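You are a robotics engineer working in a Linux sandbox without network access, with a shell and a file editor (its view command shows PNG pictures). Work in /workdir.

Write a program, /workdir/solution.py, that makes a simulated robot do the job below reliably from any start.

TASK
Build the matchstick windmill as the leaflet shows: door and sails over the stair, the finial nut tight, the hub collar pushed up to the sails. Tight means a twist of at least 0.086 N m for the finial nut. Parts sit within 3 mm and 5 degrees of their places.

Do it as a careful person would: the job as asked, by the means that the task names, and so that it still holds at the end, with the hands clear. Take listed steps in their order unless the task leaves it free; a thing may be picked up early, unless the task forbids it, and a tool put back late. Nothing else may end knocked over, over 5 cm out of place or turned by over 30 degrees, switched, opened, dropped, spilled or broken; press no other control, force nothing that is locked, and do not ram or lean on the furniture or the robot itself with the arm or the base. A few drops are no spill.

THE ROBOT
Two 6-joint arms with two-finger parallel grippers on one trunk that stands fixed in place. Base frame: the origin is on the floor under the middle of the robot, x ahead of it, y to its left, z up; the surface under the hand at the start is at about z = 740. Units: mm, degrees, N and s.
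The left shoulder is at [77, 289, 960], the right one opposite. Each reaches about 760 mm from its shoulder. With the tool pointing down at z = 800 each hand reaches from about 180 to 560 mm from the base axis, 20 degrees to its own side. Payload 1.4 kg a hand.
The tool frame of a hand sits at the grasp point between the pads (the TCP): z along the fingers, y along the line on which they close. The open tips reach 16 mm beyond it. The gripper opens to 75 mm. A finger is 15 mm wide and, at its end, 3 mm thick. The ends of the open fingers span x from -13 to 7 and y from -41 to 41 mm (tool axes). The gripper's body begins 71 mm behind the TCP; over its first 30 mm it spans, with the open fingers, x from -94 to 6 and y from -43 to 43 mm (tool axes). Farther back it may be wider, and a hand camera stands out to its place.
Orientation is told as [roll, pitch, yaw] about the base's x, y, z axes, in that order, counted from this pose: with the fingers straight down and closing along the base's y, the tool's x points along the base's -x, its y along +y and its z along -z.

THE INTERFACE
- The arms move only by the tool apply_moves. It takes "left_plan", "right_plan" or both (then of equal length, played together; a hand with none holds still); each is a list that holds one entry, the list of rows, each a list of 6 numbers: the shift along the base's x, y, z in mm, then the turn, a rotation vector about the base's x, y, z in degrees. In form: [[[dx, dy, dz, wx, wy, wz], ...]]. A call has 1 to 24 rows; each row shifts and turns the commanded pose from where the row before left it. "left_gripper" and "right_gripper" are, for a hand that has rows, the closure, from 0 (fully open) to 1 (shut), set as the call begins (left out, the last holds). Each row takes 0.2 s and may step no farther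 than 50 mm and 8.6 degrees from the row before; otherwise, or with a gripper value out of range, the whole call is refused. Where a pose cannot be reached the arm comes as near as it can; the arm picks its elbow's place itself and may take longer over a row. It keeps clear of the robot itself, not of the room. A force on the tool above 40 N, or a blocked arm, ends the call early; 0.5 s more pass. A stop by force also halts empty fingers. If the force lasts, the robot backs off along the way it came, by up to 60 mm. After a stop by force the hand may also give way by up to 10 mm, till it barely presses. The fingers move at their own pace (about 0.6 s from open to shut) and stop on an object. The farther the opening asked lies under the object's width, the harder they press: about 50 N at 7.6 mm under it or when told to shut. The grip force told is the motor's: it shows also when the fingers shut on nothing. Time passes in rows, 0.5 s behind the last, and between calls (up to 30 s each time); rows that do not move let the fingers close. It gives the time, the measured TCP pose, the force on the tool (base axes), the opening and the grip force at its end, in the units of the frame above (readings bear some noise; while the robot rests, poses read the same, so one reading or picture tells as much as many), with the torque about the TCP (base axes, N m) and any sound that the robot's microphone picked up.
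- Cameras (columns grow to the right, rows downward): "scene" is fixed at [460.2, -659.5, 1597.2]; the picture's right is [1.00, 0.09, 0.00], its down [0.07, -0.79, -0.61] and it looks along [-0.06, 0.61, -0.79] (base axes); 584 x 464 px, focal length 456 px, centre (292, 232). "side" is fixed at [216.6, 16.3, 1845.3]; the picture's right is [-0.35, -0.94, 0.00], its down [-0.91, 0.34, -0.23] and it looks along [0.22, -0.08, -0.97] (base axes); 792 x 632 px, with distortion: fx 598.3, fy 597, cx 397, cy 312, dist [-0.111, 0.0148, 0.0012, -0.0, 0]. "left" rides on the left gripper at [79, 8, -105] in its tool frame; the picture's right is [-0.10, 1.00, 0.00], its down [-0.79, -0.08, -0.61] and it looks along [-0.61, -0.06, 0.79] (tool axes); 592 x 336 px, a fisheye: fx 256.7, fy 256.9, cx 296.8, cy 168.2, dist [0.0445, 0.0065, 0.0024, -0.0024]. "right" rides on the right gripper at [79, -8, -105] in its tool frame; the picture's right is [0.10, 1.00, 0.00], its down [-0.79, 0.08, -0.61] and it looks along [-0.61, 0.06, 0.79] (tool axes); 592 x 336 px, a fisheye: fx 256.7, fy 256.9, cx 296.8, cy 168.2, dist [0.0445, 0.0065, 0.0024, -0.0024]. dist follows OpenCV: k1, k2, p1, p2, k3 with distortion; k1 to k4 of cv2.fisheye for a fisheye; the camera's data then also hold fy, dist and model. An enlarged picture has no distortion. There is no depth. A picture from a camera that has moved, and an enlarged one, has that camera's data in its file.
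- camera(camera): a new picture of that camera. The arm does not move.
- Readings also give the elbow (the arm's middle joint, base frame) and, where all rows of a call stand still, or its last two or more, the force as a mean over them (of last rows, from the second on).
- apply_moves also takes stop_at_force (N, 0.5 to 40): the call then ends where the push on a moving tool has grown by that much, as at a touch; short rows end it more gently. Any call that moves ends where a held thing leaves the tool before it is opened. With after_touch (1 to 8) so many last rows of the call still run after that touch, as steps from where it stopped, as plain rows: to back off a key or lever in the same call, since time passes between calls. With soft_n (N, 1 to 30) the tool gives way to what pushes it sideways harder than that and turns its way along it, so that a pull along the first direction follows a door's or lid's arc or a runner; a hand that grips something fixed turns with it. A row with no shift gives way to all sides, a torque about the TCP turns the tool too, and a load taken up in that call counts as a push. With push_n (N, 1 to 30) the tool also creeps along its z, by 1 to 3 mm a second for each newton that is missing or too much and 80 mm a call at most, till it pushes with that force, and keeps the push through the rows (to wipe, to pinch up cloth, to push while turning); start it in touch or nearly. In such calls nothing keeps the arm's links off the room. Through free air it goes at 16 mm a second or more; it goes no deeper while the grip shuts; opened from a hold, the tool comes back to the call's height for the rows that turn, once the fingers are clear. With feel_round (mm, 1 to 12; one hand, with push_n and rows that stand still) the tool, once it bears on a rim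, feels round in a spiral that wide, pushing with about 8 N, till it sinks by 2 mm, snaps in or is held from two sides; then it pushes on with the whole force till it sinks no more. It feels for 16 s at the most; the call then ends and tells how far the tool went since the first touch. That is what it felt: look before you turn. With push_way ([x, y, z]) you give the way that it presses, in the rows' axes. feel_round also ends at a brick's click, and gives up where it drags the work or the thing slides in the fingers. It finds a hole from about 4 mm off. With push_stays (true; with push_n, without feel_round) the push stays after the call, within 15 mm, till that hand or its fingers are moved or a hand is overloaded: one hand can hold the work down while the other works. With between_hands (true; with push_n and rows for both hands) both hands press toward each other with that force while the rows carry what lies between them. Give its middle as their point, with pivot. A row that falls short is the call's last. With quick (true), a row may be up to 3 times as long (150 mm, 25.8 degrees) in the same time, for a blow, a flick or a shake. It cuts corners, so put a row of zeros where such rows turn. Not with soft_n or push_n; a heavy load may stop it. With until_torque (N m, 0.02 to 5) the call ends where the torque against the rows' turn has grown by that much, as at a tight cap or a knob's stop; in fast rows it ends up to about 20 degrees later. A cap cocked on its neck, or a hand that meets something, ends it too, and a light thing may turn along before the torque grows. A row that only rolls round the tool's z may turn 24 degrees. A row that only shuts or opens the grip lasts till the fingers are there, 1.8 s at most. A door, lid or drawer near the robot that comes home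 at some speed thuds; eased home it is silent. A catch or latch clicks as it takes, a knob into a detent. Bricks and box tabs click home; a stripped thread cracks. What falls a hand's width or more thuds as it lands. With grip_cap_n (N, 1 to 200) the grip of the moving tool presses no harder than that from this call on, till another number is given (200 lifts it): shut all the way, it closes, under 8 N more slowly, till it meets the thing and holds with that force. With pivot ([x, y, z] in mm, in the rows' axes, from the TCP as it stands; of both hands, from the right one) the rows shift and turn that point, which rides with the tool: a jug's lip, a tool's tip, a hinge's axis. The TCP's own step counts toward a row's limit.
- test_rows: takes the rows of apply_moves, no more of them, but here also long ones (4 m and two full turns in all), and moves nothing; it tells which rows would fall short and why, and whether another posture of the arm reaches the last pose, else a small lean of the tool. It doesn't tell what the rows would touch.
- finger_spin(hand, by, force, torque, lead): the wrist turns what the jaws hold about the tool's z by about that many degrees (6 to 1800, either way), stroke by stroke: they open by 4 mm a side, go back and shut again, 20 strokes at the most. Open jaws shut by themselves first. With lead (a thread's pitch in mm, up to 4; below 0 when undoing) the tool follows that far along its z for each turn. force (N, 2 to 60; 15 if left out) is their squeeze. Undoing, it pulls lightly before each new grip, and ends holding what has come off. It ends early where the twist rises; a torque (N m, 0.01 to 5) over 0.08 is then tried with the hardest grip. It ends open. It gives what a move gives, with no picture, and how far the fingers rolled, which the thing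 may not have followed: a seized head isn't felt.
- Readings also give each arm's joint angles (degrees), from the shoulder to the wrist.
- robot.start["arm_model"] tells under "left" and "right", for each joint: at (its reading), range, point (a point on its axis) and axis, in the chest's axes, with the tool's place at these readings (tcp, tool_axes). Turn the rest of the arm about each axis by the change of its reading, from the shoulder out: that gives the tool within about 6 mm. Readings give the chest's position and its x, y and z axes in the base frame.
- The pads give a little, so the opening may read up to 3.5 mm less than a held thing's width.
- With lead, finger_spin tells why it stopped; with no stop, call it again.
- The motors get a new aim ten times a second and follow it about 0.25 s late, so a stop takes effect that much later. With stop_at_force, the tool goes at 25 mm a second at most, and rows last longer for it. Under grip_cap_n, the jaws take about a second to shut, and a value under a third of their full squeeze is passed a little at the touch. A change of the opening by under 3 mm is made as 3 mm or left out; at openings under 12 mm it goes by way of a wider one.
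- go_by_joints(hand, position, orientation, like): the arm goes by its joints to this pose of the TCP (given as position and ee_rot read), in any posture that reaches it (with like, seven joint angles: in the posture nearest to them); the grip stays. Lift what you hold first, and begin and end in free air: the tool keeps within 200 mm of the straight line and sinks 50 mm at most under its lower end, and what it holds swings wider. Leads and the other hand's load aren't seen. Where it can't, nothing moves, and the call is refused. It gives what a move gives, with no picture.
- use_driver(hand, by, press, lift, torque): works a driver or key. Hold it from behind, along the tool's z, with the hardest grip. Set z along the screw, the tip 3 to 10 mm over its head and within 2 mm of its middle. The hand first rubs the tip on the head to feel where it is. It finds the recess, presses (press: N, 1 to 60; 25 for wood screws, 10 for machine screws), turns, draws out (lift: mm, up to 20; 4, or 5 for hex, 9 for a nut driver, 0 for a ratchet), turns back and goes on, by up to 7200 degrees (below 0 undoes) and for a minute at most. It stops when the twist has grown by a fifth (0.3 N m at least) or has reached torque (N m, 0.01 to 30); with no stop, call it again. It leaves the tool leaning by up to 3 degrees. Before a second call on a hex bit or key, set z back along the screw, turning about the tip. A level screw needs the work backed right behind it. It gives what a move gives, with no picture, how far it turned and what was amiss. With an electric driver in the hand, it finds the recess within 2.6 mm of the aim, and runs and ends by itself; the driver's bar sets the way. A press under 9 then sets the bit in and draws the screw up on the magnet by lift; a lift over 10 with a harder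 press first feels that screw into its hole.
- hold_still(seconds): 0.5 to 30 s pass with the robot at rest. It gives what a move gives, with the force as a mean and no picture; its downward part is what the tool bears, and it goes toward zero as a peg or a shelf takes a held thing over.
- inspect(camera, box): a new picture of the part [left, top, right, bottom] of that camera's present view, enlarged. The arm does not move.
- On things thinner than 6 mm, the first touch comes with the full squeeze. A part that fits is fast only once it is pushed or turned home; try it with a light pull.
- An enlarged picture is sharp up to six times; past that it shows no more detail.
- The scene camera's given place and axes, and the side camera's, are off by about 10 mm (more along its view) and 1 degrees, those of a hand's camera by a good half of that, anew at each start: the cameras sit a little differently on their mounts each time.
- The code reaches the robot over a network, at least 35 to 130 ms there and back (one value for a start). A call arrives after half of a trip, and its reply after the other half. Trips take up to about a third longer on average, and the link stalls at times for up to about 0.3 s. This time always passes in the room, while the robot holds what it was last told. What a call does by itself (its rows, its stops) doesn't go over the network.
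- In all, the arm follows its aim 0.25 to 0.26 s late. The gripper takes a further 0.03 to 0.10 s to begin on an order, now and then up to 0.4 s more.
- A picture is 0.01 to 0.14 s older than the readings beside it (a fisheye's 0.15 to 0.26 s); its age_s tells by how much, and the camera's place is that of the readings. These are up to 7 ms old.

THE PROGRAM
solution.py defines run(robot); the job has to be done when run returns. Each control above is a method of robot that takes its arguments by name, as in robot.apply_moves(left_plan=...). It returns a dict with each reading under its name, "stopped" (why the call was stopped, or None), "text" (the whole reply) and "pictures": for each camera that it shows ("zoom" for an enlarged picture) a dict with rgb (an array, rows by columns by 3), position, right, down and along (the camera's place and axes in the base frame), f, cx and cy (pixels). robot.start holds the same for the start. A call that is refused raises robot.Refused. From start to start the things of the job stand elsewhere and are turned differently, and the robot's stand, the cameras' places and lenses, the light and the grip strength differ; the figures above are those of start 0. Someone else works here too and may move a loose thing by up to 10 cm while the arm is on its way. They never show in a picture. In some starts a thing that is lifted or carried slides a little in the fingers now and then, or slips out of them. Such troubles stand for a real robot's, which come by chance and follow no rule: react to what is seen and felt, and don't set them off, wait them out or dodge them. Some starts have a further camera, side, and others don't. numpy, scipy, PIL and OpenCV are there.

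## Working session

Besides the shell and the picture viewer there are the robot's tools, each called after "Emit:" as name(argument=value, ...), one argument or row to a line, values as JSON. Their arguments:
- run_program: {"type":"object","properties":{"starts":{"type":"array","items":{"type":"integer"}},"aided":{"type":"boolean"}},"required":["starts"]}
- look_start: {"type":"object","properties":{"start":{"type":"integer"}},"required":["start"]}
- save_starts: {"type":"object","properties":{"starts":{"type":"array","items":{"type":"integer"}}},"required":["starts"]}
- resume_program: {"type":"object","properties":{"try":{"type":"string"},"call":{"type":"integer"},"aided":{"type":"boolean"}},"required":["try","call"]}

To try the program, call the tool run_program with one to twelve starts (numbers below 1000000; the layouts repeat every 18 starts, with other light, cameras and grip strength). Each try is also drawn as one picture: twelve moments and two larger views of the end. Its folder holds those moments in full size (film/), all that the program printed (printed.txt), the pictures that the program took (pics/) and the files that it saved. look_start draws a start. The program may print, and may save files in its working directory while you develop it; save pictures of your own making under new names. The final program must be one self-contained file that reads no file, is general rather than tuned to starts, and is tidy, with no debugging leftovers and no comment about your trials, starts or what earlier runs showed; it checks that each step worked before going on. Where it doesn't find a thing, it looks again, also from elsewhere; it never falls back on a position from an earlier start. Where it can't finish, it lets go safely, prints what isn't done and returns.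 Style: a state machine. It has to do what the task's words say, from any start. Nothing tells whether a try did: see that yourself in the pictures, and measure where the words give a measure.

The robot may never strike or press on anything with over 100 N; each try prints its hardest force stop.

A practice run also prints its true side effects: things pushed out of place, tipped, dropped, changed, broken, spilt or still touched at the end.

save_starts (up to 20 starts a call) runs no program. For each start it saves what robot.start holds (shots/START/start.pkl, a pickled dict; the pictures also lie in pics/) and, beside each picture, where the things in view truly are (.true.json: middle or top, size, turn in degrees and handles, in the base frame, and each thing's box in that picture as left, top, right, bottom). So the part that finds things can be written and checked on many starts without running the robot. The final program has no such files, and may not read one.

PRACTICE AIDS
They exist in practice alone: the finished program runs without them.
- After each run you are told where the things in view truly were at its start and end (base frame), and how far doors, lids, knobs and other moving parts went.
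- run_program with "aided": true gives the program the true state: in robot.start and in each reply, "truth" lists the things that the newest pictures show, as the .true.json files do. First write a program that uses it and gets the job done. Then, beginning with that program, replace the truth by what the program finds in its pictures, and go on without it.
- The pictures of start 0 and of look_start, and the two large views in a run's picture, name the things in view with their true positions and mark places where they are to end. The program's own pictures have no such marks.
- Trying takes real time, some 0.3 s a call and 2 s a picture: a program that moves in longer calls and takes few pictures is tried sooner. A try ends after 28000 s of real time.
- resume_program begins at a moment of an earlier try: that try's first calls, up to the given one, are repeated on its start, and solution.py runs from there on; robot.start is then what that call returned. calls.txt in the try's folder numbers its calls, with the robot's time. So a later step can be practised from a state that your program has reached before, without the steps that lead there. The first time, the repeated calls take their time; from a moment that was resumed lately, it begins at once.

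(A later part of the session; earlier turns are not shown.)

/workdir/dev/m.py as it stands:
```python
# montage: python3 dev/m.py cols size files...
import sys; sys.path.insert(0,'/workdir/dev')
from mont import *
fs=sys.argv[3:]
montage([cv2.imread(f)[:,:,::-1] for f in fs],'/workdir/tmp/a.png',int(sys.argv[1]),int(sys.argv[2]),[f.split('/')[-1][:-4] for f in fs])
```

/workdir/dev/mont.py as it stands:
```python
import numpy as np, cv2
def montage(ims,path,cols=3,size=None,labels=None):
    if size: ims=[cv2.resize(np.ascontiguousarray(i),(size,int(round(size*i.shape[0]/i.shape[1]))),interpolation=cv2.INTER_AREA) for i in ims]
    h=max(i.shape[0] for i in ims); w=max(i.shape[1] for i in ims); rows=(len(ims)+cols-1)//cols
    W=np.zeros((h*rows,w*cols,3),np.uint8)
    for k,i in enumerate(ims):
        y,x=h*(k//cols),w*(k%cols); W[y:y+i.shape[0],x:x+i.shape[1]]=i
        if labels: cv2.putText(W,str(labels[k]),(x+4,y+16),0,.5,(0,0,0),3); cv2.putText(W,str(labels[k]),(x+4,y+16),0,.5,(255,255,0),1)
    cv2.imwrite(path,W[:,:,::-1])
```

```bash
cd /workdir; cat src/e_vision.py
```

```text
from d_kit import *

# ----------------------------------------------------------------------------
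# Vision: colours, edges, and the fit of shapes to a picture
# ----------------------------------------------------------------------------

# The look of each material from shade to full light, after white balance.
SHADES = {
    WOOD: [(45, 28, 14), (100, 68, 36), (170, 128, 78), (225, 190, 140), (248, 232, 190), (255, 252, 220), (255, 255, 250)],
    BROWN: [(22, 10, 7), (55, 25, 15), (120, 65, 40), (195, 130, 95), (240, 165, 120)],
    RED: [(35, 6, 5), (90, 15, 12), (160, 40, 32), (215, 75, 62), (255, 110, 92)],
    GREEN: [(12, 22, 8), (40, 70, 25), (100, 140, 75), (150, 185, 125), (195, 235, 160), (232, 252, 200)],
    BLUE: [(8, 12, 35), (25, 40, 95), (70, 95, 165), (120, 145, 215), (155, 185, 255)],
    BRASS: [(45, 30, 8), (110, 80, 22), (190, 150, 60), (245, 215, 130), (255, 252, 165)],
    STEEL: [(70, 68, 66), (235, 233, 230)],
    WHITE: [(70, 66, 58), (150, 146, 138), (235, 232, 225), (255, 255, 252)],
    DARK: [(5, 4, 4), (35, 26, 20)],
    BEECH: [(70, 48, 30), (150, 115, 80), (240, 205, 165), (255, 250, 225)],
    RIM: [(30, 22, 15), (75, 55, 38), (130, 105, 85)],
    MAT: [(35, 36, 39), (95, 97, 105), (165, 168, 182)],
    TABLE: [(70, 70, 71), (250, 250, 252), (255, 255, 255)],
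    BLACK: [(5, 5, 5), (55, 55, 56)],
}
# Brightness and two colour differences, weighted by how much they tell.
OPPONENT = np.array([[0.1, 0.1, 0.1], [1.0, -1.0, 0.0], [0.35, 0.35, -0.7]], np.float32).T


def colour_costs():
    """A table, by colour in 64 steps a channel, of how unlike each material it is."""
    level = np.arange(64, dtype=np.float32) * 4 + 1.5
    rgb = np.stack(np.meshgrid(level, level, level, indexing="ij"), -1).reshape(-1, 3)
    seen = rgb @ OPPONENT
    table = np.full((len(rgb), OTHER + 1), 3.0, np.float32)
    for material, shades in SHADES.items():
        knots = np.array(shades, np.float32) @ OPPONENT
        wanted = np.stack([np.interp(seen[:, 0], knots[:, 0], k) for k in knots.T], 1)
        off, strength = seen - wanted, norm(wanted[:, 1:])
        hue = unit(wanted[:, 1:] + 1e-3)
        along = (off[:, 1:] * hue).sum(1)
        across = off[:, 1] * hue[:, 1] - off[:, 2] * hue[:, 0]
        noise = 2.5 + 0.04 * seen[:, 0]
        square = ((off[:, 0] / 3) ** 2 + (along / (noise + 0.2 * strength)) ** 2
                  + (across / (noise + 0.05 * strength)) ** 2)
        table[:, material] = 2 * np.log1p(square / 3)
    return table


COSTS = colour_costs()


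def costs_of(rgb):
    index = np.clip(rgb, 0, 255).astype(np.int32) >> 2
    return COSTS[(index[..., 0] << 12) + (index[..., 1] << 6) + index[..., 2]]


def sample(image, uv):
    """Values of an image at pixel positions of any shape."""
    flat = uv.reshape(len(uv), -1, 2).astype(np.float32)
    values = cv2.remap(image, flat, None, cv2.INTER_LINEAR, borderMode=cv2.BORDER_REPLICATE)
    return values.reshape(uv.shape[:-1] + image.shape[2:])


def correlation(a, b):
    return unit(a - a.mean()) @ unit(b - b.mean())


class View:
    """A picture without distortion, and the best known pose of its camera."""

    def __init__(self, picture, tool, mount, target, gain, screens):
        self.pose, self.mount, self.target, self.screens = tool @ mount, mount, target, screens
        self.f = picture["f"]
        self.middle = np.array([picture["cx"], picture["cy"]]) - 0.5
        self.raw, self.size = picture["rgb"], np.array(picture["rgb"].shape[1::-1])
        self.doubt, self.on = spread(0.01, 0.003), None
        self.develop(gain)

    def develop(self, gain):
        """Applies the colour gains; what is overexposed is not darkened."""
        glare = np.clip((self.raw - np.float32(235)) / 15, 0, 1)
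        gain = np.maximum(np.float32(gain), glare + np.float32(gain) * (1 - glare))
        self.rgb = np.clip(self.raw * gain + 0.5, 0, 255).astype(np.uint8)
        self.closed, self.lines = {}, None

    @property
    def tool(self):
        return self.pose @ inv(self.mount)

    def local(self, points):
        return (points - self.pose[:3, 3]) @ self.pose[:3, :3]

    def project(self, points):
        local = self.local(points)
        return local[..., :2] / np.maximum(local[..., 2:], 1e-3) * self.f + self.middle

    def rays(self, uv):
        local = np.concatenate([(uv - self.middle) / self.f, np.ones(uv.shape[:-1] + (1,))], -1)
        return unit(local @ self.pose[:3, :3].T)

    def on_plane(self, uv, height):
        return meet_level(self.pose[:3, 3], self.rays(uv), height)

    def shows(self, uv, border=2):
        return ((uv > border) & (uv < self.size - 1 - border)).all(-1)

    def plain(self, point):
        """The picture with the dark joints between the matchsticks near a point filled in."""
        width = int(np.clip(round(0.2 * self.f / max(self.local(point)[2], 50)), 0, 2)) * 2 + 1
        if width not in self.closed:
            kernel = cv2.getStructuringElement(cv2.MORPH_ELLIPSE, (width, width))
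            smooth = cv2.GaussianBlur(self.rgb, (0, 0), 0.6)
            self.closed[width] = cv2.morphologyEx(smooth, cv2.MORPH_CLOSE, kernel)
        return self.closed[width]

    def ridges(self):
        """How much brighter than its surroundings each pixel of the mat is."""
        if self.lines is None:
            soft = cv2.GaussianBlur(np.float32(self.rgb), (0, 0), 1.0)
            grey, broad = soft.mean(2), cv2.GaussianBlur(soft.mean(2), (0, 0), 2.5)
            mat = cv2.erode((costs_of(soft)[..., [MAT, TABLE]].min(2) < 2.5).astype(np.uint8), np.ones((7, 7)))
            self.lines = np.clip((grey - broad) / (broad + 10), -0.04, 0.04) * mat
        return self.lines

    def covered(self, bodies):
        """Which pixels show some bodies."""
        mask = np.zeros(self.rgb.shape[:2], np.uint8)
        for body in bodies:
            for corners, _ in body.shape.solids:
                points = apply(body.pose, corners)
                ahead = self.local(points)[:, 2] - 10
                front, back = (a.ravel() for a in np.meshgrid(np.flatnonzero(ahead > 0), np.flatnonzero(ahead <= 0)))
                cut = points[front] + (points[back] - points[front]) * (ahead[front] / (ahead[front] - ahead[back]))[:, None]
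                if (ahead > 0).any():
                    uv = self.project(np.vstack([points[ahead > 0], cut]))
                    cv2.fillConvexPoly(mask, cv2.convexHull(uv.round().astype(np.int32)), 1)
        return mask > 0

    def cast(self, uv, bodies):
        return cast(self.pose[:3, 3], self.rays(uv), bodies)


class Edges:
    """The points of some bodies' edges that a view should show, and what lies on either side."""

    def __init__(self, view, bodies, others=()):
        eye = view.pose[:3, 3]
        points, steps, index = [], [], []
        for body in bodies:
            shape = body.shape
            facing = shape.normals @ apply(inv(body.pose), eye) + shape.offsets > 0
            one, two = shape.sides.T
            sharp = (shape.normals[one] * shape.normals[two]).sum(1) < 0.6
            keep = np.flatnonzero((facing[one] != facing[two]) | (facing[one] & sharp))
            points.append(apply(body.pose, shape.edge_points[keep]))
            steps.append(shape.edge_steps[keep] @ body.pose[:3, :3].T)
            index.append(keep)
        points, steps, index = np.vstack(points), np.vstack(steps), np.concatenate(index)
        uv = view.project(points)
        along = view.project(points + steps / 2) - view.project(points - steps / 2)
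        scale = view.f / np.maximum(view.local(points)[:, 2], 1e-3)
        keep = view.shows(uv, 4) & (norm(along) > 0.25 * scale * norm(steps))
        points, uv, along, scale, index = (a[keep] for a in (points, uv, along, scale, index))
        across = unit(along)[:, ::-1] * [1, -1]
        side = across * np.maximum(0.45 * scale, 1.2)[:, None]
        hits = view.cast(np.vstack([uv, uv - side, uv + side]), list(bodies) + list(others))
        depth, material, normal, number = (np.split(a, 3) for a in hits)
        reach = norm(points - eye)
        own = [(number[k] >= 0) & (number[k] < len(bodies)) for k in (1, 2)]
        hidden = [(depth[k] < reach - 1.5) & ~own[k - 1] for k in (1, 2)]
        rise = normal[1][:, 2] - normal[2][:, 2]
        keep = ((depth[0] > reach - 0.6) & ~hidden[0] & ~hidden[1] & (own[0] | own[1])
                & ((material[1] != material[2]) | (np.abs(rise) > 0.5)))
        self.points, self.along, self.across = points[keep], along[keep], across[keep]
        self.scale, self.rise, self.index = scale[keep], rise[keep], index[keep]
        self.materials = material[1][keep], material[2][keep]
        self.own = own[0][keep], own[1][keep]

    def find(self, view, points, reach):
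        """Where the picture shows these edges within reach mm: offsets in pixels, and weights."""
        count, rows = 12, np.arange(len(points))
        step = np.maximum(reach * self.scale / 8, 0.6)
        offsets = np.arange(-count, count + 1)
        line = view.project(points)[:, None] + (offsets * step[:, None])[..., None] * self.across[:, None]
        taps = np.array([-0.4, -0.2, 0, 0.2, 0.4])[:, None] * self.along[:, None, None]
        rgb = sample(view.plain(points.mean(0)), line[:, :, None] + taps).mean(2)

        costs = costs_of(rgb)
        sides = [costs[rows, :, material] for material in self.materials]
        for k in (0, 1):
            rest = costs.copy()
            rest[rows, :, self.materials[1 - k]] = np.inf
            sides[k] = np.where(self.own[k][:, None], sides[k], np.minimum(sides[k], rest.min(2) + 1))
        same = (self.materials[0] == self.materials[1])[:, None]
        lead = np.cumsum(np.c_[0 * step, np.tanh((sides[1] - sides[0]) / 2)], 1)
        inner = np.arange(4, 2 * count - 3)
        colour = (lead[:, inner] - lead[:, inner - 4] - lead[:, inner + 5] + lead[:, inner + 1]) / 8

        seen = rgb @ OPPONENT * np.float32([3.0, 1.3, 1.3])
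        change = (seen[:, inner + 1] - seen[:, inner - 1]
                  + 0.5 * (seen[:, inner + 2] - seen[:, inner - 2]))
        strength = norm(change) / (14 + 0.12 * seen[:, inner, 0])
        shading = np.tanh(-change[..., 0] * np.sign(self.rise)[:, None] / 40)
        fitting = np.exp(-np.minimum(sides[0], sides[1])[:, inner] / 6)
        evidence = np.log1p(strength) + np.where(same, shading * fitting - 0.6, 1.5 * colour)
        score = evidence - 0.6 * (offsets[inner] / 8) ** 2
        best = np.clip(score.argmax(1), 1, len(inner) - 2)
        low, mid, high = (evidence[rows, best + k] for k in (-1, 0, 1))
        fine = np.clip(0.5 * (high - low) / np.maximum(2 * mid - low - high, 1e-3), -0.7, 0.7)
        return (offsets[inner][best] + fine) * step, np.clip(mid - 0.5, 0, 1.5) / 1.5

    def slopes(self, view, points):
        """By how many pixels each edge moves across itself for a shift of its point."""
        local = view.local(points)
        depthwise = -(self.across * local[:, :2]).sum(1) / local[:, 2]
        return np.c_[self.across, depthwise] * (view.f / local[:, 2:]) @ view.pose[:3, :3].T


NO_ROWS = np.zeros((0, 6)), np.zeros(0), np.zeros(0), np.zeros(0)


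def edge_rows(view, bodies, others, reach, origin):
    """How edges move for a motion of bodies about origin, how far off they are, and their weights."""
    edges = Edges(view, bodies, others) if bodies else None
    if not edges or len(edges.points) < 3:
        return NO_ROWS
    offsets, clear = edges.find(view, edges.points, reach)
    across = edges.slopes(view, edges.points) / edges.scale[:, None]
    return (np.c_[across, np.cross(edges.points - origin, across)], offsets / edges.scale, clear,
            np.hypot(0.2, 0.5 / edges.scale))


class Grid:
    """The pieces of the mat's lines that a view shows: one every 10 mm, printed with unlike strengths."""

    PIECES = np.array([(axis, k, *np.roll([way * (BOARD_SIZE[axis] / 2 - 10 * k), b], axis), 0)
                       for axis, way in ((0, -1), (1, 1)) for k in range(1, int(BOARD_SIZE[axis] / 10))
                       for b in np.arange(20, BOARD_SIZE[1 - axis] - 19, 20) - BOARD_SIZE[1 - axis] / 2])
    STRENGTHS = np.array([list("62222" * 17), list(
        "0431053320423102242112321013311123220243302224013360134601347102471014730138201284110")], float) / 2.5

    def __init__(self, view, board, others):
        points = apply(board.pose, self.PIECES[:, 2:])
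        sight = points - view.pose[:3, 3]
        keep = np.flatnonzero(view.shows(view.project(points), 8) & (view.local(points)[:, 2] > 40)
                              & (sight[:, 2] < -0.3 * norm(sight)))
        keep = keep[view.cast(view.project(points[keep]), others)[3] < 0]
        axes, lines = self.PIECES[:, :2].astype(int).T
        keep = keep[np.argsort(norm(sight[keep]) / (3 + self.STRENGTHS[axes, lines][keep]))[:500]]
        self.axis, self.line = axes[keep], lines[keep]
        self.points, self.across = points[keep], board.pose[:3, :3].T[self.axis]
        self.pixel = view.local(self.points)[:, 2] / view.f
        rise = (sight[keep] * self.across).sum(1) / sight[keep, 2]
        self.slant = self.across - Z * rise[:, None]

    def strength(self, onward=0):
        return self.STRENGTHS[self.axis, np.clip(self.line + onward, 0, self.STRENGTHS.shape[1] - 1)]

    def profiles(self, view, offsets):
        lines = self.points[:, None] + offsets[..., None] * self.across[:, None]
        along = np.linspace(-9, 9, 16)[:, None] * np.cross(Z, self.across)[:, None, None]
        return sample(view.ridges(), view.project(lines[:, :, None] + along)).mean(2)

    def slopes(self, origin):
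        return np.c_[unit(self.slant), np.cross(self.points - origin, unit(self.slant))]

    def lock(self, view, doubt):
        """The camera's motion, likely under its covariance, that brings most lines onto the picture's."""
        offsets, slopes = np.linspace(-16, 16, 81), self.slopes(view.pose[:3, 3]) * norm(self.slant)[:, None]
        profiles = np.clip(self.profiles(view, offsets), 0, 0.02) * (0.5 + self.strength()[:, None])
        profiles = cv2.GaussianBlur(profiles.astype(np.float32), (9, 1), 1.3)
        random, root = np.random.default_rng(0), np.linalg.cholesky(doubt)
        tries, rows = random.normal(size=(3000, 6)) * 1.5, np.arange(len(slopes)) * len(offsets)
        for width in (0.6, 0.4, 0.25, 0.15, 0):
            index = np.clip(tries @ (slopes @ root).T / 0.4 + 40.5, 0, 80).astype(np.int32)
            score = profiles.ravel()[index + rows].mean(1) / (profiles.mean() + 1e-9)
            best = tries[np.argsort(0.01 * (tries ** 2).sum(1) - score)[:40]]
            tries = np.vstack([best, np.repeat(best, 15, 0) + random.normal(size=(600, 6)) * width])
        return root @ best[0]

    def slip(self, view):
        """The camera's shift, by whole lines, after which the lines' strengths are clearly more like the mat's."""
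        slip = np.zeros(3)
        for axis, way in ((0, 1), (1, -1)):
            own = self.axis == axis
            if own.sum() > 40 and np.ptp(self.line[own]) > 7:
                seen = self.profiles(view, np.zeros(1))[own, 0]
                likeness = [correlation(seen, self.strength(onward)[own]) for onward in range(-2, 3)]
                self.likeness = getattr(self, 'likeness', []) + [(axis, own.sum(), likeness)]  #dev
                if max(likeness) > max(0.5, likeness[2] + 0.3):
                    slip += 10 * way * (np.argmax(likeness) - 2) * self.across[own][0]
        return slip

    def rows(self, view, reach):
        """As edge_rows, for a motion of the mat about the camera."""
        if not len(self.points):
            return NO_ROWS
        step = np.maximum(0.5 * self.pixel * norm(self.slant), reach / 8)
        profile = self.profiles(view, np.arange(-8, 9) * step[:, None])
        best, rows = profile[:, 1:-1].argmax(1) + 1, np.arange(len(step))
        low, mid, high = (profile[rows, best + k] for k in (-1, 0, 1))
        fine = np.clip(0.5 * (high - low) / np.maximum(2 * mid - low - high, 1e-6), -0.7, 0.7)
        return (self.slopes(view.pose[:3, 3]), (best - 8 + fine) * step / norm(self.slant),
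                4 * np.clip(mid / 0.006 - 0.25, 0, 1), np.hypot(0.08, 0.35 * self.pixel))


def robust_step(rows, reach, stiffness, pull):
    """The motion that best explains the rows under a prior, what they tell, and the share that agrees."""
    slopes, misses, clear, noise = (np.concatenate(a) for a in zip(*rows))
    step, weights = np.linalg.solve(stiffness, pull), 0 * clear
    step *= min(1, 0.2 * reach / max(np.abs(slopes @ step).max(initial=0), 1e-9))
    for narrowing in (0.8, 0.5, 0.3, 0.25, 0.25):
        width = np.maximum(narrowing * reach, noise)
        weights = clear / (1 + ((misses - slopes @ step) / width) ** 2) ** 2 / (2 * width) ** 2
        told = slopes.T @ (slopes * weights[:, None])
        step = np.linalg.solve(told + stiffness, slopes.T @ (weights * misses) + pull)
    agreeing = (clear > 0.25) & (np.abs(misses - slopes @ step) < 2 * noise)
    return step, told, agreeing


def narrowing_reaches(first):
    """Search distances from the first down to 1 mm."""
    count = int(np.ceil(np.log(max(first, 1.5)) / np.log(1.5))) + 1
    return np.r_[np.geomspace(max(first, 1.5), 1, count), 1]


class Fit:
    """The outcome of fitting: a pose, its covariance, and the share and number of edges that agree."""

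    def __init__(self, at, doubt, agreeing):
        self.pose, self.doubt = at, doubt
        self.count, self.expected = agreeing.sum(), len(agreeing)
        self.share = self.count / max(self.expected, 1)


class Guess(Body):
    """A body that is expected at a pose, within a doubt, and that moves with the thing that it is on."""

    def __init__(self, shape, at, doubt, on=None):
        super().__init__(shape, at)
        self.doubt, self.on = doubt, on


def joint_stiffness(things):
    """The inverse of the covariance of all the poses of some guesses and views."""
    own = np.eye(6 * len(things)).reshape(len(things), 6, len(things), 6)
    for k, thing in enumerate(things):
        if thing.on:
            own[k, :, things.index(thing.on)] = -carrying(thing.pose[:3, 3] - thing.on.pose[:3, 3])
    own = own.reshape(6 * len(things), -1)
    return own.T @ block_diag(*(np.linalg.inv(thing.doubt) for thing in things)) @ own


def fit_together(bodies, views, others, reach, starts=()):
    """Moves some guesses and the views' cameras until the edges are where the pictures show them."""
    things, shapes = bodies + views, [body.shape for body in bodies]
    expected, stiffness = [thing.pose for thing in things], joint_stiffness(things)
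    screens = [list(others) + [screen for screen in view.screens if screen.shape not in shapes] for view in views]
    for body, start in zip(bodies, starts):
        body.pose = start
    for reach in narrowing_reaches(reach):
        rows = []
        for (b, body), (v, view) in itertools.product(enumerate(bodies), enumerate(views)):
            rest = [other for other in bodies if other is not body] + screens[v]
            own, *measured = edge_rows(view, [body], rest, reach, body.pose[:3, 3])
            slopes = np.zeros((len(own), len(things), 6))
            slopes[:, b], slopes[:, len(bodies) + v] = own, -own @ carrying(body.pose[:3, 3] - view.pose[:3, 3])
            rows.append((slopes.reshape(len(own), 6 * len(things)), *measured))
        pull = stiffness @ np.concatenate([gap(thing.pose, at) for thing, at in zip(things, expected)])
        step, told, agreeing = robust_step(rows, reach, stiffness, pull)
        for thing, own in zip(things, step.reshape(-1, 6)):
            thing.pose = moved(thing.pose, own)
    doubt = np.linalg.inv(told + stiffness)
    counts = np.cumsum([len(row[0]) for row in rows])[len(views) - 1::len(views)]
    return [Fit(body.pose, doubt[6 * b:6 * b + 6, 6 * b:6 * b + 6], own)
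            for b, (body, own) in enumerate(zip(bodies, np.split(agreeing, counts)))]


def fit_shape(shape, expected, doubt, views, others, reach, start=None):
    """Fits one shape and leaves the cameras as they are."""
    views = [copy.copy(view) for view in views]
    return fit_together([Guess(shape, expected, doubt)], views, others, reach, [] if start is None else [start])[0]


def fit_camera(view, doubt, board, anchors, others, reach):
    """Moves a view's camera to where some known bodies and the mat, if one is given, are seen in their places."""
    expected, stiffness, grid = view.pose, np.linalg.inv(doubt), None
    others = list(others) + view.screens
    for reach in narrowing_reaches(reach):
        if board and reach < 3 and grid is None:
            grid = Grid(view, board, anchors + others)
            if len(grid.points) > 30:
                view.pose = moved(view.pose, -grid.lock(view, doubt))
        if grid is None:
            rows = [edge_rows(view, [board] * bool(board) + anchors, others, reach, view.pose[:3, 3])]
        else:
            rows = [edge_rows(view, anchors, [board] + others, reach, view.pose[:3, 3]),
                    grid.rows(view, reach)]
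        step, told, agreeing = robust_step(rows, reach, stiffness, stiffness @ gap(expected, view.pose))
        view.pose, doubt = moved(view.pose, -step), np.linalg.inv(told / 10 + stiffness)
    return Fit(view.pose, np.linalg.inv(told + stiffness / 25), agreeing)
```

```bash
cd /workdir; grep -n "collar" runs/050_start*/log.txt | grep -E "seen|plan|==" | head -70; ls runs/050_start48/o | grep -i hub | head -40
```

```text
runs/050_start48/log.txt:13:56  seen hub collar [ -99.5 -369.8   11. ] up [0.0, 1.0, 0.0] s0.95 c1.4 lead 1.9 n2
runs/050_start48/log.txt:623:856 == locate hub collar 2411s
runs/050_start48/log.txt:624:860  seen hub collar [ -99.5 -369.9   11. ] up [-0.0, 1.0, -0.0] s0.89 c1.3 lead 5.3 n3
runs/050_start48/log.txt:625:860 == make_room hub collar 2419s
runs/050_start48/log.txt:626:860 == plan hub collar 2419s
runs/050_start48/log.txt:628:860 == take hub collar 2420s
runs/050_start48/log.txt:633:870 == plan hub collar 2437s
runs/050_start48/log.txt:635:870 == set_down hub collar 2438s
runs/050_start48/log.txt:638:877 == locate hub collar 2450s
runs/050_start48/log.txt:639:877 == make_room hub collar 2450s
runs/050_start48/log.txt:640:877 == plan hub collar 2450s
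runs/050_start48/log.txt:642:877 == take hub collar 2450s
runs/050_start48/log.txt:647:887 == plan hub collar 2463s
runs/050_start48/log.txt:649:887 == present hub collar 2463s
runs/050_start48/log.txt:654:893 == join hub collar 2476s
runs/050_start48/log.txt:665:908 == let_go hub collar 2527s
runs/050_start48/log.txt:668:913 == nudge hub collar 2587s
runs/050_start48/log.txt:673:928 == accept hub collar 2617s
runs/050_start48/log.txt:674:928 == inspect hub collar 2617s
runs/050_start48/log.txt:679:940 == finish hub collar 2642s
runs/050_start49/log.txt:13:51  seen hub collar [ -99.7 -369.9   11. ] up [-0.0, 1.0, 0.0] s0.92 c1.4 lead 1.7 n2
runs/050_start49/log.txt:544:771 == locate hub collar 2188s
runs/050_start49/log.txt:545:776  seen hub collar [ -99.7 -369.9   10.9] up [-0.0, 1.0, 0.0] s0.91 c1.2 lead 4.4 n3
runs/050_start49/log.txt:546:776 == make_room hub collar 2197s
runs/050_start49/log.txt:547:776 == plan hub collar 2197s
runs/050_start49/log.txt:549:776 == take hub collar 2199s
runs/050_start49/log.txt:554:787 == plan hub collar 2219s
runs/050_start49/log.txt:556:787 == set_down hub collar 2220s
runs/050_start49/log.txt:559:795 == locate hub collar 2232s
runs/050_start49/log.txt:560:795 == make_room hub collar 2232s
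runs/050_start49/log.txt:561:795 == plan hub collar 2232s
runs/050_start49/log.txt:563:795 == take hub collar 2232s
runs/050_start49/log.txt:568:806 == plan hub collar 2247s
runs/050_start49/log.txt:570:806 == present hub collar 2247s
runs/050_start49/log.txt:575:811 == join hub collar 2260s
runs/050_start49/log.txt:585:824 == let_go hub collar 2305s
runs/050_start49/log.txt:588:829 == nudge hub collar 2320s
runs/050_start49/log.txt:593:843 == accept hub collar 2345s
runs/050_start49/log.txt:594:843 == inspect hub collar 2345s
runs/050_start49/log.txt:599:854 == finish hub collar 2369s
runs/050_start50/log.txt:14:56  seen hub collar [ -99.8 -370.    11. ] up [0.0, 0.71, -0.71] s0.82 c1.0 lead 0.1 n2
runs/050_start51/log.txt:13:53  seen hub collar [ -99.7 -369.9   11. ] up [0.0, 1.0, -0.0] s0.88 c1.4 lead 0.9 n2
runs/050_start51/log.txt:599:835 == locate hub collar 2122s
runs/050_start51/log.txt:600:839  seen hub collar [ -99.7 -369.9   10.9] up [-0.0, 1.0, 0.0] s0.84 c1.3 lead 2.8 n3
runs/050_start51/log.txt:601:839 == make_room hub collar 2131s
runs/050_start51/log.txt:602:839 == plan hub collar 2131s
runs/050_start51/log.txt:604:839 == take hub collar 2132s
runs/050_start51/log.txt:609:850 == plan hub collar 2148s
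runs/050_start51/log.txt:611:850 == present hub collar 2148s
runs/050_start51/log.txt:616:855 == join hub collar 2160s
runs/050_start51/log.txt:632:886 == let_go hub collar 2225s
runs/050_start51/log.txt:635:891 == nudge hub collar 2244s
runs/050_start51/log.txt:648:931 == accept hub collar 2335s
runs/050_start51/log.txt:649:931 == inspect hub collar 2335s
runs/050_start51/log.txt:654:942 == finish hub collar 2359s
runs/050_start52/log.txt:13:55  seen hub collar [ -99.8 -369.9   11. ] up [-0.0, 1.0, -0.0] s0.96 c1.1 lead 2.7 n2
runs/050_start52/log.txt:608:879 == locate hub collar 2404s
runs/050_start52/log.txt:609:879 == make_room hub collar 2404s
runs/050_start52/log.txt:610:879 == plan hub collar 2404s
runs/050_start52/log.txt:612:879 == take hub collar 2406s
runs/050_start52/log.txt:617:889 == plan hub collar 2421s
runs/050_start52/log.txt:619:889 == set_down hub collar 2422s
runs/050_start52/log.txt:622:897 == locate hub collar 2433s
runs/050_start52/log.txt:623:897 == make_room hub collar 2433s
runs/050_start52/log.txt:624:897 == plan hub collar 2433s
runs/050_start52/log.txt:626:897 == take hub collar 2434s
runs/050_start52/log.txt:631:909 == plan hub collar 2448s
runs/050_start52/log.txt:633:909 == present hub collar 2448s
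runs/050_start52/log.txt:638:915 == join hub collar 2461s
runs/050_start52/log.txt:648:933 == let_go hub collar 2503s
0056_seen_hub .jpg
0860_seen_hub .jpg
0866_confirm_hub .jpg
0870_load0_hub .jpg
0872_load0_hub .jpg
0877_confirm_hub .jpg
0883_confirm_hub .jpg
0887_load0_hub .jpg
0893_joint0_hub .jpg
0893_joint1_hub .jpg
0893_load0_hub .jpg
0893_load1_hub .jpg
0896_joint0_hub .jpg
0896_joint1_hub .jpg
0905_joint0_hub .jpg
0905_joint1_hub .jpg
0908_joint0_hub .jpg
0908_joint1_hub .jpg
0913_joint0_hub .jpg
0913_joint1_hub .jpg
0920_joint0_hub .jpg
0920_joint1_hub .jpg
0927_joint0_hub .jpg
0927_joint1_hub .jpg
0940_joint0_hub .jpg
0940_joint1_hub .jpg
```

```bash
cd /workdir; cat src/h_scene.py
```

```text
from g_hand import *

# ----------------------------------------------------------------------------
# The scene: what stands where, and how the hands get round it
# ----------------------------------------------------------------------------

MAT_HEIGHT = 752.0
NEW_POSTURE = 12.0      # how many degrees the joints may turn before a camera's place has to be found anew
GROUND_ON_BOARD = shift(15, 0, 0)
TOWER_ON_GROUND = np.array([10.0, 0.0, 12.0])
MAT_COLOUR = np.array(SHADES[MAT][1]) / np.mean(SHADES[MAT][1])


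def surroundings_solids():
    """Room to keep out of, from the board's middle: the leaflet behind it, the tools to its right."""
    leaflet = [(x + 0.35 * (z + 12), y, z) for x in (180, 500) for y in (-285, 230) for z in (-12, 330)]
    return [(np.array(leaflet, float), OTHER), box((48, 174), (-690, -478), (-12, 10), OTHER),
            box((-185, 35), (-700, -535), (-12, 110), OTHER)]


class Scene:
    """Both hands and all that is known to stand on the table."""

    def __init__(self, robot):
        self.robot = robot
        self.hands = [Hand(robot, name) for name in SIDES]
        self.board = Body(Shape(board_solids(), 8), shift(450, 100, MAT_HEIGHT))
        self.ground = Body(Shape(ground_solids(), 3), None)
        self.ground.built = True
        self.holders = Body(Shape(holder_solids(), 4), None)
        self.surroundings = Body(Shape(surroundings_solids(), 200), None)
        self.unseen = Body(Shape([box(700, 1400, (-12, 140), OTHER)], 200), None)
        self.keep_out = [self.surroundings, self.unseen]
        self.set_board(self.board.pose)
        self.parts = []

    def set_board(self, at):
        self.board.pose = self.holders.pose = self.surroundings.pose = self.unseen.pose = at
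        self.ground.pose = at @ GROUND_ON_BOARD

    def standing(self, without=()):
        """The bodies that are known and not in a hand."""
        held = [hand.load.part for hand in self.hands if hand.load]
        parts = [part for part in self.parts if part.pose is not None and part not in held]
        return [body for body in [self.board, self.ground, self.holders] + parts if body not in without]

    def presumed(self, without=()):
        """Parts that are not seen in their holders or on their seats, but might be there."""
        parts = [part for part in self.parts if part not in without]
        return ([Body(p.shape, self.board.pose @ p.holder) for p in parts if p.holder is not None and not p.in_holder]
                + [Body(p.shape, p.goal()) for p in parts if p.pose is None and p.handled and p.guide.built])

    def obstacles(self, without=()):
        return self.standing([self.board, *without]) + self.presumed(without)

    def next_part(self):
        return next((part for part in self.parts if not part.built), None)

    def built_on(self, body):
        return [part for part in self.parts if part.built and part.parent is body]

    def move(self, body, at):
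        """Notes a new pose of the ground or a part; what is built on it goes along."""
        for part in self.built_on(body) if body.pose is not None else ():
            self.move(part, at @ inv(body.pose) @ part.pose)
        body.pose = at

    def twist(self, angle):
        """A turn about the tower's axis."""
        return about(apply(self.ground.pose, TOWER_ON_GROUND), turn(Z, angle))

    def lean(self, push, height):
        """The tilt of the tower that shifts what is at a height by a level push."""
        foot = apply(self.ground.pose, TOWER_ON_GROUND) + 25 * unit(push)
        return about(foot, expm(np.cross(Z, push) / (height - foot[2])))

    def other(self, hand):
        return self.hands[self.hands[0] is hand]

    # Getting about

    def room(self, hand, tools, opening=None, carried=None, without=(), enough=25.0, brush=0.0, flare=0.0):
        """How far the arm keeps from everything at some tool poses.

        The tips count as higher over the mat by brush, and the fingers as thicker by flare for each mm behind them.
        """
        opening = hand.opening if opening is None else opening
        balls = gripper_balls(opening)
        balls[:, 3] += flare * np.clip(8 - balls[:, 2], 0, 70)
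        if carried is not None:
            balls = np.vstack([balls, carried])
        centres, radii = link_balls(hand.side, tools)
        centres = np.concatenate([centres, apply(tools, balls[:, :3])], 1)
        tips = np.r_[0 * radii, (balls[:, 2] > 5) * brush]
        radii = np.r_[radii, balls[:, 3]]
        return np.min([clearance(centres, radii, self.obstacles(without) + self.keep_out, enough),
                       clearance(centres + np.outer(tips, Z), radii, [self.board], enough),
                       body_room(hand.side, hand.model.joints(tools, rounds=0), opening)], 0)

    def arm_balls(self, hand, tools):
        balls = np.vstack([BODY_BALLS[[0, 3, 12, 15, 16, 18, -1]] + [0, 0, 0, 10], (-10, 0, -20, 55)])
        centres, radii = link_balls(hand.side, tools)
        return np.concatenate([centres, apply(tools, balls[:, :3])], -2), np.r_[radii, balls[:, 3]]

    def room_between_arms(self, hand, tools, other_tool=None):
        other = self.other(hand)
        theirs, their_radii = self.arm_balls(other, other.tool if other_tool is None else other_tool)
        ours, radii = self.arm_balls(hand, tools)
        return (norm(ours[:, :, None] - theirs) - radii[:, None] - their_radii).min((1, 2))

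    def route(self, hand, goal, opening):
        """Corners, in joint readings, of a way to a pose that keeps clear of everything."""
        start, end = hand.q, hand.model.joints(goal)
        carried = shape_balls(hand.load.part.shape, hand.load.pose) if hand.load else None

        def room_at(qs):
            tools = hand.model.true(np.array(qs))
            return np.minimum(self.room(hand, tools, opening, carried), self.room_between_arms(hand, tools))

        end_rooms = room_at([start, end])

        def free(a, b, margin):
            qs = np.vstack([a, joint_line(hand.side, a, b, min(margin + 4, 16))])
            away = [norm(forward(hand.side, qs)[:, :3, 3] - forward(hand.side, q)[:3, 3]) for q in (start, end)]
            needed = np.minimum(margin, np.minimum(*(r - 1.5 + 0.1 * d for r, d in zip(end_rooms, away))))
            return (room_at(qs[::4]) > needed[::4]).all() and (room_at(qs) > needed).all()

        def raised(tool, up, back):
            inward = unit((shoulder(hand.side) - tool[:3, 3]) * [1, 1, 0])
            q = hand.model.joints(shift(up * Z + back * inward) @ tool)
            return np.clip(q, LOWEST + np.radians([4, 4, 18, 4, 4, 4]), HIGHEST - 4 * DEG)

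        detours = [(0, 0), (30, 0), (60, 20), (0, 60), (110, 30), (50, 110), (170, 60), (130, 150), (240, 130)]
        rest = hand.model.joints(self.rest_pose(hand))
        for margin in (20, 10, 4):
            if free(start, end, margin):
                return [end]
            outs, ins = ([(norm(d), q) for d in detours for q in [raised(tool, *d) if any(d) else own]
                          if free(own, q, margin)] for tool, own in ((hand.tool, start), (goal, end)))
            for (_, a), (_, b) in sorted(itertools.product(outs, ins), key=lambda p: p[0][0] + p[1][0]):
                if free(a, b, margin):
                    return [a, b, end]
            a, b = (next((q for _, q in ways if free(q, rest, margin)), None) for ways in (outs, ins))
            if a is not None and b is not None:
                return [a, rest, b, end]
        raise NoWay(f"the {hand.name} arm finds no free way")

    def travel(self, hand, goal, opening=None):
        """Takes a hand to a pose through free air, slowing toward the end; its fingers may be set on the way."""
        path = [hand.q]
        for corner in self.route(hand, goal, opening):
            if norm(corner - path[-1]) > 1e-6:
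                path.extend(joint_line(hand.side, path[-1], corner, 26 if hand.load else 36))
        if opening is not None:
            hand.grip(opening)
        if len(path) > 1:
            hand.follow(path[1:-1] + [path[-1] + share * (path[-2] - path[-1]) for share in (0.4, 0.12, 0)])
        if not hand.in_step:
            hand.reset()

    def try_travel(self, hand, goal):
        """Travels to a pose if it is within reach and free; tells whether it was."""
        if slack(hand.model.joints(goal)) > 3 and min(self.room(hand, goal[None])[0],
                                                      self.room_between_arms(hand, goal[None])[0]) > 10:
            with contextlib.suppress(NoWay):
                self.travel(hand, goal)
                return True
        return False

    def rest_pose(self, hand):
        return pose(tool_axes(hand.side * 25 * DEG, 10 * DEG), (235, hand.side * 400, 1010))

    def park(self, hand):
        if norm(gap(hand.tool, self.rest_pose(hand))[:3]) > 30:
            self.travel(hand, self.rest_pose(hand))

    def aimed(self, hand, point, distance, rot, off_axis=20.0):
        """The tool pose with axes rot that shows a point, from a distance, beside the fingers."""
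        sight = hand.mount[:3, :3] @ [0, -np.sin(off_axis * DEG), np.cos(off_axis * DEG)]
        return pose(rot, point - (rot @ (distance * sight + hand.mount[:3, 3])[..., None])[..., 0])

    def viewpoints(self, hand, point, distances):
        """Tool poses within reach that show a point, and the camera's lines of sight."""
        heading, lean, roll, distance = np.stack(np.meshgrid(
            np.radians(np.arange(-75, 76, 15)), np.radians(np.arange(0, 61, 15)), np.radians([-60, -30, 0, 30, 60]),
            distances)).reshape(4, -1)
        tools = self.aimed(hand, point, distance[:, None], tool_axes(hand.bearing(point) + heading, lean, roll))
        q = hand.model.joints(tools, rounds=0)
        tools = tools[(slack(q) > 8) & (body_room(hand.side, q) > 22) & (tools[:, 2, 3] > MAT_HEIGHT + 60)]
        return tools, point - (tools @ hand.mount)[:, :3, 3]

    def go_to_best(self, hand, tools, costs, points, subjects=()):
        """Takes a hand to the cheapest of some viewpoints that is free, where hiding some points costs more."""
        joints = hand.model.joints(tools, rounds=0)
        costs = costs + norm(joints - hand.q) / 8
        order = np.argsort(costs)
        order = order[self.room_between_arms(hand, tools[order]) > 35][:400]
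        screens, ranked = self.standing([self.board, *subjects]) + self.other(hand).outline(), []
        batches = np.split(order, range(20, len(order), 20)) if len(order) else []
        for _ in range(8):
            while batches and (len(ranked) < 6 or costs[batches[0][0]] < min(ranked)[0]):
                batch = batches.pop(0)
                for k in batch[self.room(hand, tools[batch]) > 22]:
                    eye = (tools[k] @ hand.mount)[:3, 3]
                    depth = cast(eye, unit(points - eye), screens + hand.arm(joints[k])[:3])[0]
                    ranked.append((costs[k] + 6 * np.mean(depth < norm(points - eye) - 3), k))
            if not ranked:
                break
            best = min(ranked)[1]
            with contextlib.suppress(NoWay):
                return self.travel(hand, tools[best])
            ranked = [(cost, k) for cost, k in ranked if norm((joints[k] - joints[best])[:5]) > 20 * DEG]
        raise NoWay(f"the {hand.name} hand finds no place to look from")

    def look_along(self, hand, point, radius, sight, distance=380):
        """Takes a view of a patch of the table, as nearly as may be along a line of sight."""
        tools, sights = self.viewpoints(hand, point, (distance, distance + 50))
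        ring = point + 0.8 * radius * turn(Z, np.arange(8) * 45 * DEG)[:, 0]
        costs = 4 * norm(unit(sights) - unit(sight)) + norm(sights) / 300
        self.go_to_best(hand, tools, costs, np.vstack([point, ring]), [self.ground, self.holders])
        return self.look(hand, point, radius)

    def face(self, hand, points, subjects, distances, aside):
        """Puts a hand where its camera sees some points from the front, by an angle toward its own side."""
        tools, sights = self.viewpoints(hand, points.mean(0), distances)
        wanted = turn(Z, -hand.side * aside) @ (0.87, 0, -0.5)
        self.go_to_best(hand, tools, 4 * norm(unit(sights) - wanted) + norm(sights) / 300, points, subjects)

    def watch(self, hand, points, subjects, sweep=()):
        """Puts a hand where its camera sees some points across the line of sight of the other hand's.

        It keeps clear of the poses through which the other hand is going to sweep.
        """
        other, middle = self.other(hand), points.mean(0)
        theirs = unit(middle - (other.tool @ other.mount)[:3, 3])
        tools, sights = self.viewpoints(hand, middle, (230, 290, 360, 440, 530))
        costs = (unit(sights) @ theirs) ** 2 * 3 + (norm(sights) / 330) ** 2 + (unit(sights)[:, 2] + 0.42) ** 2 * 8
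        for tool in sweep:
            clear = self.room_between_arms(hand, tools, tool) > 35
            tools, costs = tools[clear], costs[clear]
        self.go_to_best(hand, tools, costs, points, subjects)

    # Looking

    def bodies(self, without=()):
        """All parts and fixtures where they are, held ones too."""
        held = [Body(h.load.part.shape, h.tool @ h.load.pose) for h in self.hands
                if h.load and h.load.part not in without]
        return self.standing(without) + held

    def look(self, hand, point, radius, strained=False):
        """A view of a ball in the room, with the camera's place checked against the mat or else the mill.

        An arm that presses on something is bent beyond its readings, so nothing is learnt from it.
        """
        view = self.picture(hand, point, radius)
        if self.place_camera(hand, view, learn=not strained):
            return view
        if not strained and hand.model.strayed(hand.q) > NEW_POSTURE:
            self.locate(hand)
        strayed = np.inf if strained else hand.model.strayed(hand.q)
        view.pose, lever = hand.tool @ view.mount, hand.tool[:3, :3] @ view.mount[:3, 3]
        doubt = (3 + min(strayed, 10)) * ArmModel.SCATTER
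        view.doubt = carried(doubt + 2 * (strayed > NEW_POSTURE) * hand.model.uncertainty(hand.q, hand.play), lever)
        if strayed > NEW_POSTURE and not strained and self.place_by_mill(view, view.doubt):
            hand.model.correct(hand.q, hand.play, view.tool)
        view.screens[0].pose = view.tool
        return view

    def place_by_mill(self, view, doubt):
        """Moves a view's camera to where the built parts say it is; tells whether they do."""
        built, expected = [part for part in self.parts if part.built], view.pose
        fit = fit_camera(view, doubt, None, built + [self.ground], self.bodies(built + [self.ground]), 6)
        note('bymill', fit, gap(expected @ inv(view.mount), view.tool))  #dev
        if fit.share > 0.5 and fit.count > 40:
            return True
        view.pose = expected
        return False

    def adopt(self, hands, views):
        """Takes over for the arms' models where a fit has put their cameras."""
        for hand, view in zip(hands, views):
            hand.model.correct(hand.q, hand.play, view.tool)

    def picture(self, hand, point, radius):
        view = hand.picture(point, radius)
        view.screens += self.other(hand).outline()
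        return view

    def locate(self, hand, reach=2.0):
        """Checks a camera's place from a wide picture of the mat where it sees the most of it."""
        camera = hand.tool @ hand.mount
        points = apply(self.board.pose, Grid.PIECES[::7, 2:])
        sights = points - camera[:3, 3]
        local = unit(sights) @ camera[:3, :3]
        shown = (local[:, 2] > 0.5) & (np.abs(local[:, 1]) < 0.55) & (unit(sights)[:, 2] < -0.35)
        screens = self.bodies([self.board]) + [hand.gripper()] + hand.arm()[:3] + self.other(hand).outline()
        shown[shown] = cast(camera[:3, 3], unit(sights[shown]), screens)[3] < 0
        if shown.sum() < 10:
            return False
        near = (local[shown] @ local[shown].T > np.cos(24 * DEG)) / norm(sights[shown]) ** 2
        middle = np.average(points[shown], 0, near[near.sum(1).argmax()])
        return self.place_camera(hand, self.picture(hand, middle, 0.5 * norm(middle - camera[:3, 3])), reach)

    def place_camera(self, hand, view, reach=2.0, learn=True):
        """Moves a view's camera to where the mat says it is, and teaches the arm's model that."""
        tool, others = hand.tool, self.bodies([self.board, self.ground])
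        self.balance(hand, view, others + [self.ground])
        lever, expected = view.pose[:3, 3] - tool[:3, 3], view.pose
        doubt, fits = carried(hand.model.uncertainty(hand.q, hand.play), lever), []
        for widening, distance in ((2 if learn else 8, reach), (40, max(reach, 8))):
            if not fits or fits[0][0].share < 0.72 and fits[0][0].expected > 100 and len(hand.model.sightings) > 2:
                view.pose = expected
                fits.append((fit_camera(view, widening * doubt, self.board, [self.ground], others, distance), widening))
        fit, widening = max(fits, key=lambda option: option[0].count - option[1] / 4)
        view.pose = fit.pose
        slip = Grid(view, self.board, others + [self.ground] + view.screens).slip(view)
        if slip.any():
            note('slip', slip)  #dev
            view.pose = shift(slip) @ view.pose
            fit = fit_camera(view, spread(1.5, 0.3), self.board, [self.ground], others, 1.5)
        view.fit = fit  #dev
        if fit.share < 0.65 or fit.count < 100:
            view.pose = expected
            return False
        view.pose, view.doubt = fit.pose, widening * doubt
        if learn:
            hand.model.learn(hand.q, hand.play, view.tool, carried(fit.doubt, -lever))
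        view.doubt = np.linalg.inv(np.linalg.inv(fit.doubt) / 4 + np.linalg.inv(view.doubt))
        view.screens[0].pose = view.tool
        return True

    def balance(self, hand, view, others):
        """Sets the camera's colour gains so that the mat has its known colour."""
        uv = np.stack(np.meshgrid(*(np.linspace(20, n - 20, 16) for n in view.size)), -1).reshape(-1, 2)
        uv = uv[view.cast(uv, [self.board] + others + view.screens)[1] == MAT]
        if len(uv) > 40:
            rgb = sample(cv2.blur(np.float32(view.rgb), (7, 7)), uv)
            seen = np.median(rgb / (rgb.mean(1, keepdims=True) + 1), 0)
            hand.balanced += 1
            hand.gain = hand.gain * np.clip(MAT_COLOUR / seen * seen.mean(), 0.87, 1.15) ** max(1 / hand.balanced, 0.3)
            view.develop(hand.gain)

    def measure_mount(self, hand):
        """Finds how the camera sits on the hand from a picture of the open fingers."""
        view = hand.picture(apply(hand.tool, (0, 0, 0)), 72)
        view.pose, view.screens = view.mount, []
        shape = Shape(finger_solids(hand.opening)[:4], 1.5)
        view.screens = [Body(Shape([box((-94, 8), 130, (-100, -42), BLACK)], 200), np.eye(4))]
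        fit = fit_shape(shape, np.eye(4), spread(8, 0.5), [view], [], 9)
        if fit.share > 0.45:
            hand.mount_error, hand.mount_known = inv(fit.pose) @ hand.mount_error, True
        return fit

    def ground_in(self, view):
        """The outline in a view of the green ground and, roughly, its middle in the room; or None."""
        red, green, blue = np.moveaxis(cv2.GaussianBlur(np.float32(view.rgb), (0, 0), 2), 2, 0)
        green = (green > 1.06 * np.maximum(red, blue) + 2).astype(np.uint8)
        best, least = None, 0.55
        for outline in cv2.findContours(green, cv2.RETR_EXTERNAL, cv2.CHAIN_APPROX_NONE)[0]:
            outline = outline[:, 0].astype(float)
            if len(outline) > 80 and view.shows(outline).all():
                flat = view.on_plane(outline, MAT_HEIGHT + GROUND_SIZE[2])[:, :2].astype(np.float32)
                middle, sides, _ = cv2.minAreaRect(flat)
                unlike = (np.abs(np.log((np.sort(sides) + 1) / GROUND_SIZE[1::-1])).max()
                          + 1 - cv2.contourArea(flat) / (np.prod(sides) + 1))
                if unlike < least:
                    best, least = (outline, np.r_[middle, MAT_HEIGHT + GROUND_SIZE[2]]), unlike
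        return best

    def views_of_ground(self, hand):
        """Looks for the ground, first where the board is taken to be and then all round."""
        for aside in ((0, 0), (0, 160), (0, -160), (-110, 0), (90, 0), (-110, 200), (-110, -200)):
            point = self.ground.pose[:3, 3] + (*aside, 0)
            tools = self.aimed(hand, point, 380, tool_axes(hand.bearing(point), np.radians([15, 30, 45])), 18)
            if any(self.try_travel(hand, tool) for tool in tools):
                if not hand.mount_known:
                    self.measure_mount(hand)
                found = self.ground_in(hand.picture(point, 330))
                view = found and hand.picture(found[1], 170)
                if view and (found := self.ground_in(view)):
                    yield view, *found

    def align_with_ground(self, hand, view, outline):
        """Moves a view's camera, within its doubt, until an outline in it lies on the ground's."""
        start, top = view.pose, self.ground.pose[:3, 3] + GROUND_SIZE * Z
        lever = start[:3, 3] - hand.tool[:3, 3]
        root = np.linalg.cholesky(carried(hand.model.uncertainty(hand.q, hand.play), lever))

        def misses(x):
            view.pose = moved(start, root @ x)
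            flat = view.on_plane(outline[::len(outline) // 60], top[2]) - top
            return np.r_[(np.abs(flat) - GROUND_SIZE / 2)[:, :2].max(1) / 5, x]

        misses(least_squares(misses, np.zeros(6), loss="soft_l1").x)
        view.screens[0].pose = view.tool

    def calibrate(self, hand):
        """Ties a hand's readings to the board, from pictures of the ground taken in several postures."""
        for view, outline, middle in self.views_of_ground(hand):
            if hand is self.hands[0]:
                self.set_board(shift(*middle[:2], MAT_HEIGHT) @ inv(GROUND_ON_BOARD))
            self.align_with_ground(hand, view, outline)
            if self.place_camera(hand, view, 10):
                break
        else:
            raise Trouble(f"the {hand.name} camera does not find the ground")
        point = self.ground.pose[:3, 3] + GROUND_SIZE * Z
        for aside, lean, roll in ((0, 20, 0), (0, 40, 0), (30, 35, 0), (-30, 35, 0), (0, 30, 50), (0, 30, -50)):
            axes = tool_axes(hand.bearing(point) + aside * DEG, lean * DEG, roll * DEG)
            if self.try_travel(hand, self.aimed(hand, point, 330, axes)):
                self.place_camera(hand, self.picture(hand, point, 120), 6)
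```

```bash
cd /workdir; export OMP_NUM_THREADS=1 OPENBLAS_NUM_THREADS=1; python3 dev/m.py 4 400 runs/050_start48/o/0056_seen_hub*.jpg runs/050_start48/o/0860_seen_hub*.jpg runs/050_start48/o/0866_confirm_hub*.jpg runs/050_start48/o/0870_load0_hub*.jpg runs/050_start48/o/0883_confirm_hub*.jpg runs/050_start48/o/0893_load0_hub*.jpg runs/050_start48/o/0893_load1_hub*.jpg runs/050_start50/o/0056_seen_hub*.jpg
```

```text
(no output)
```

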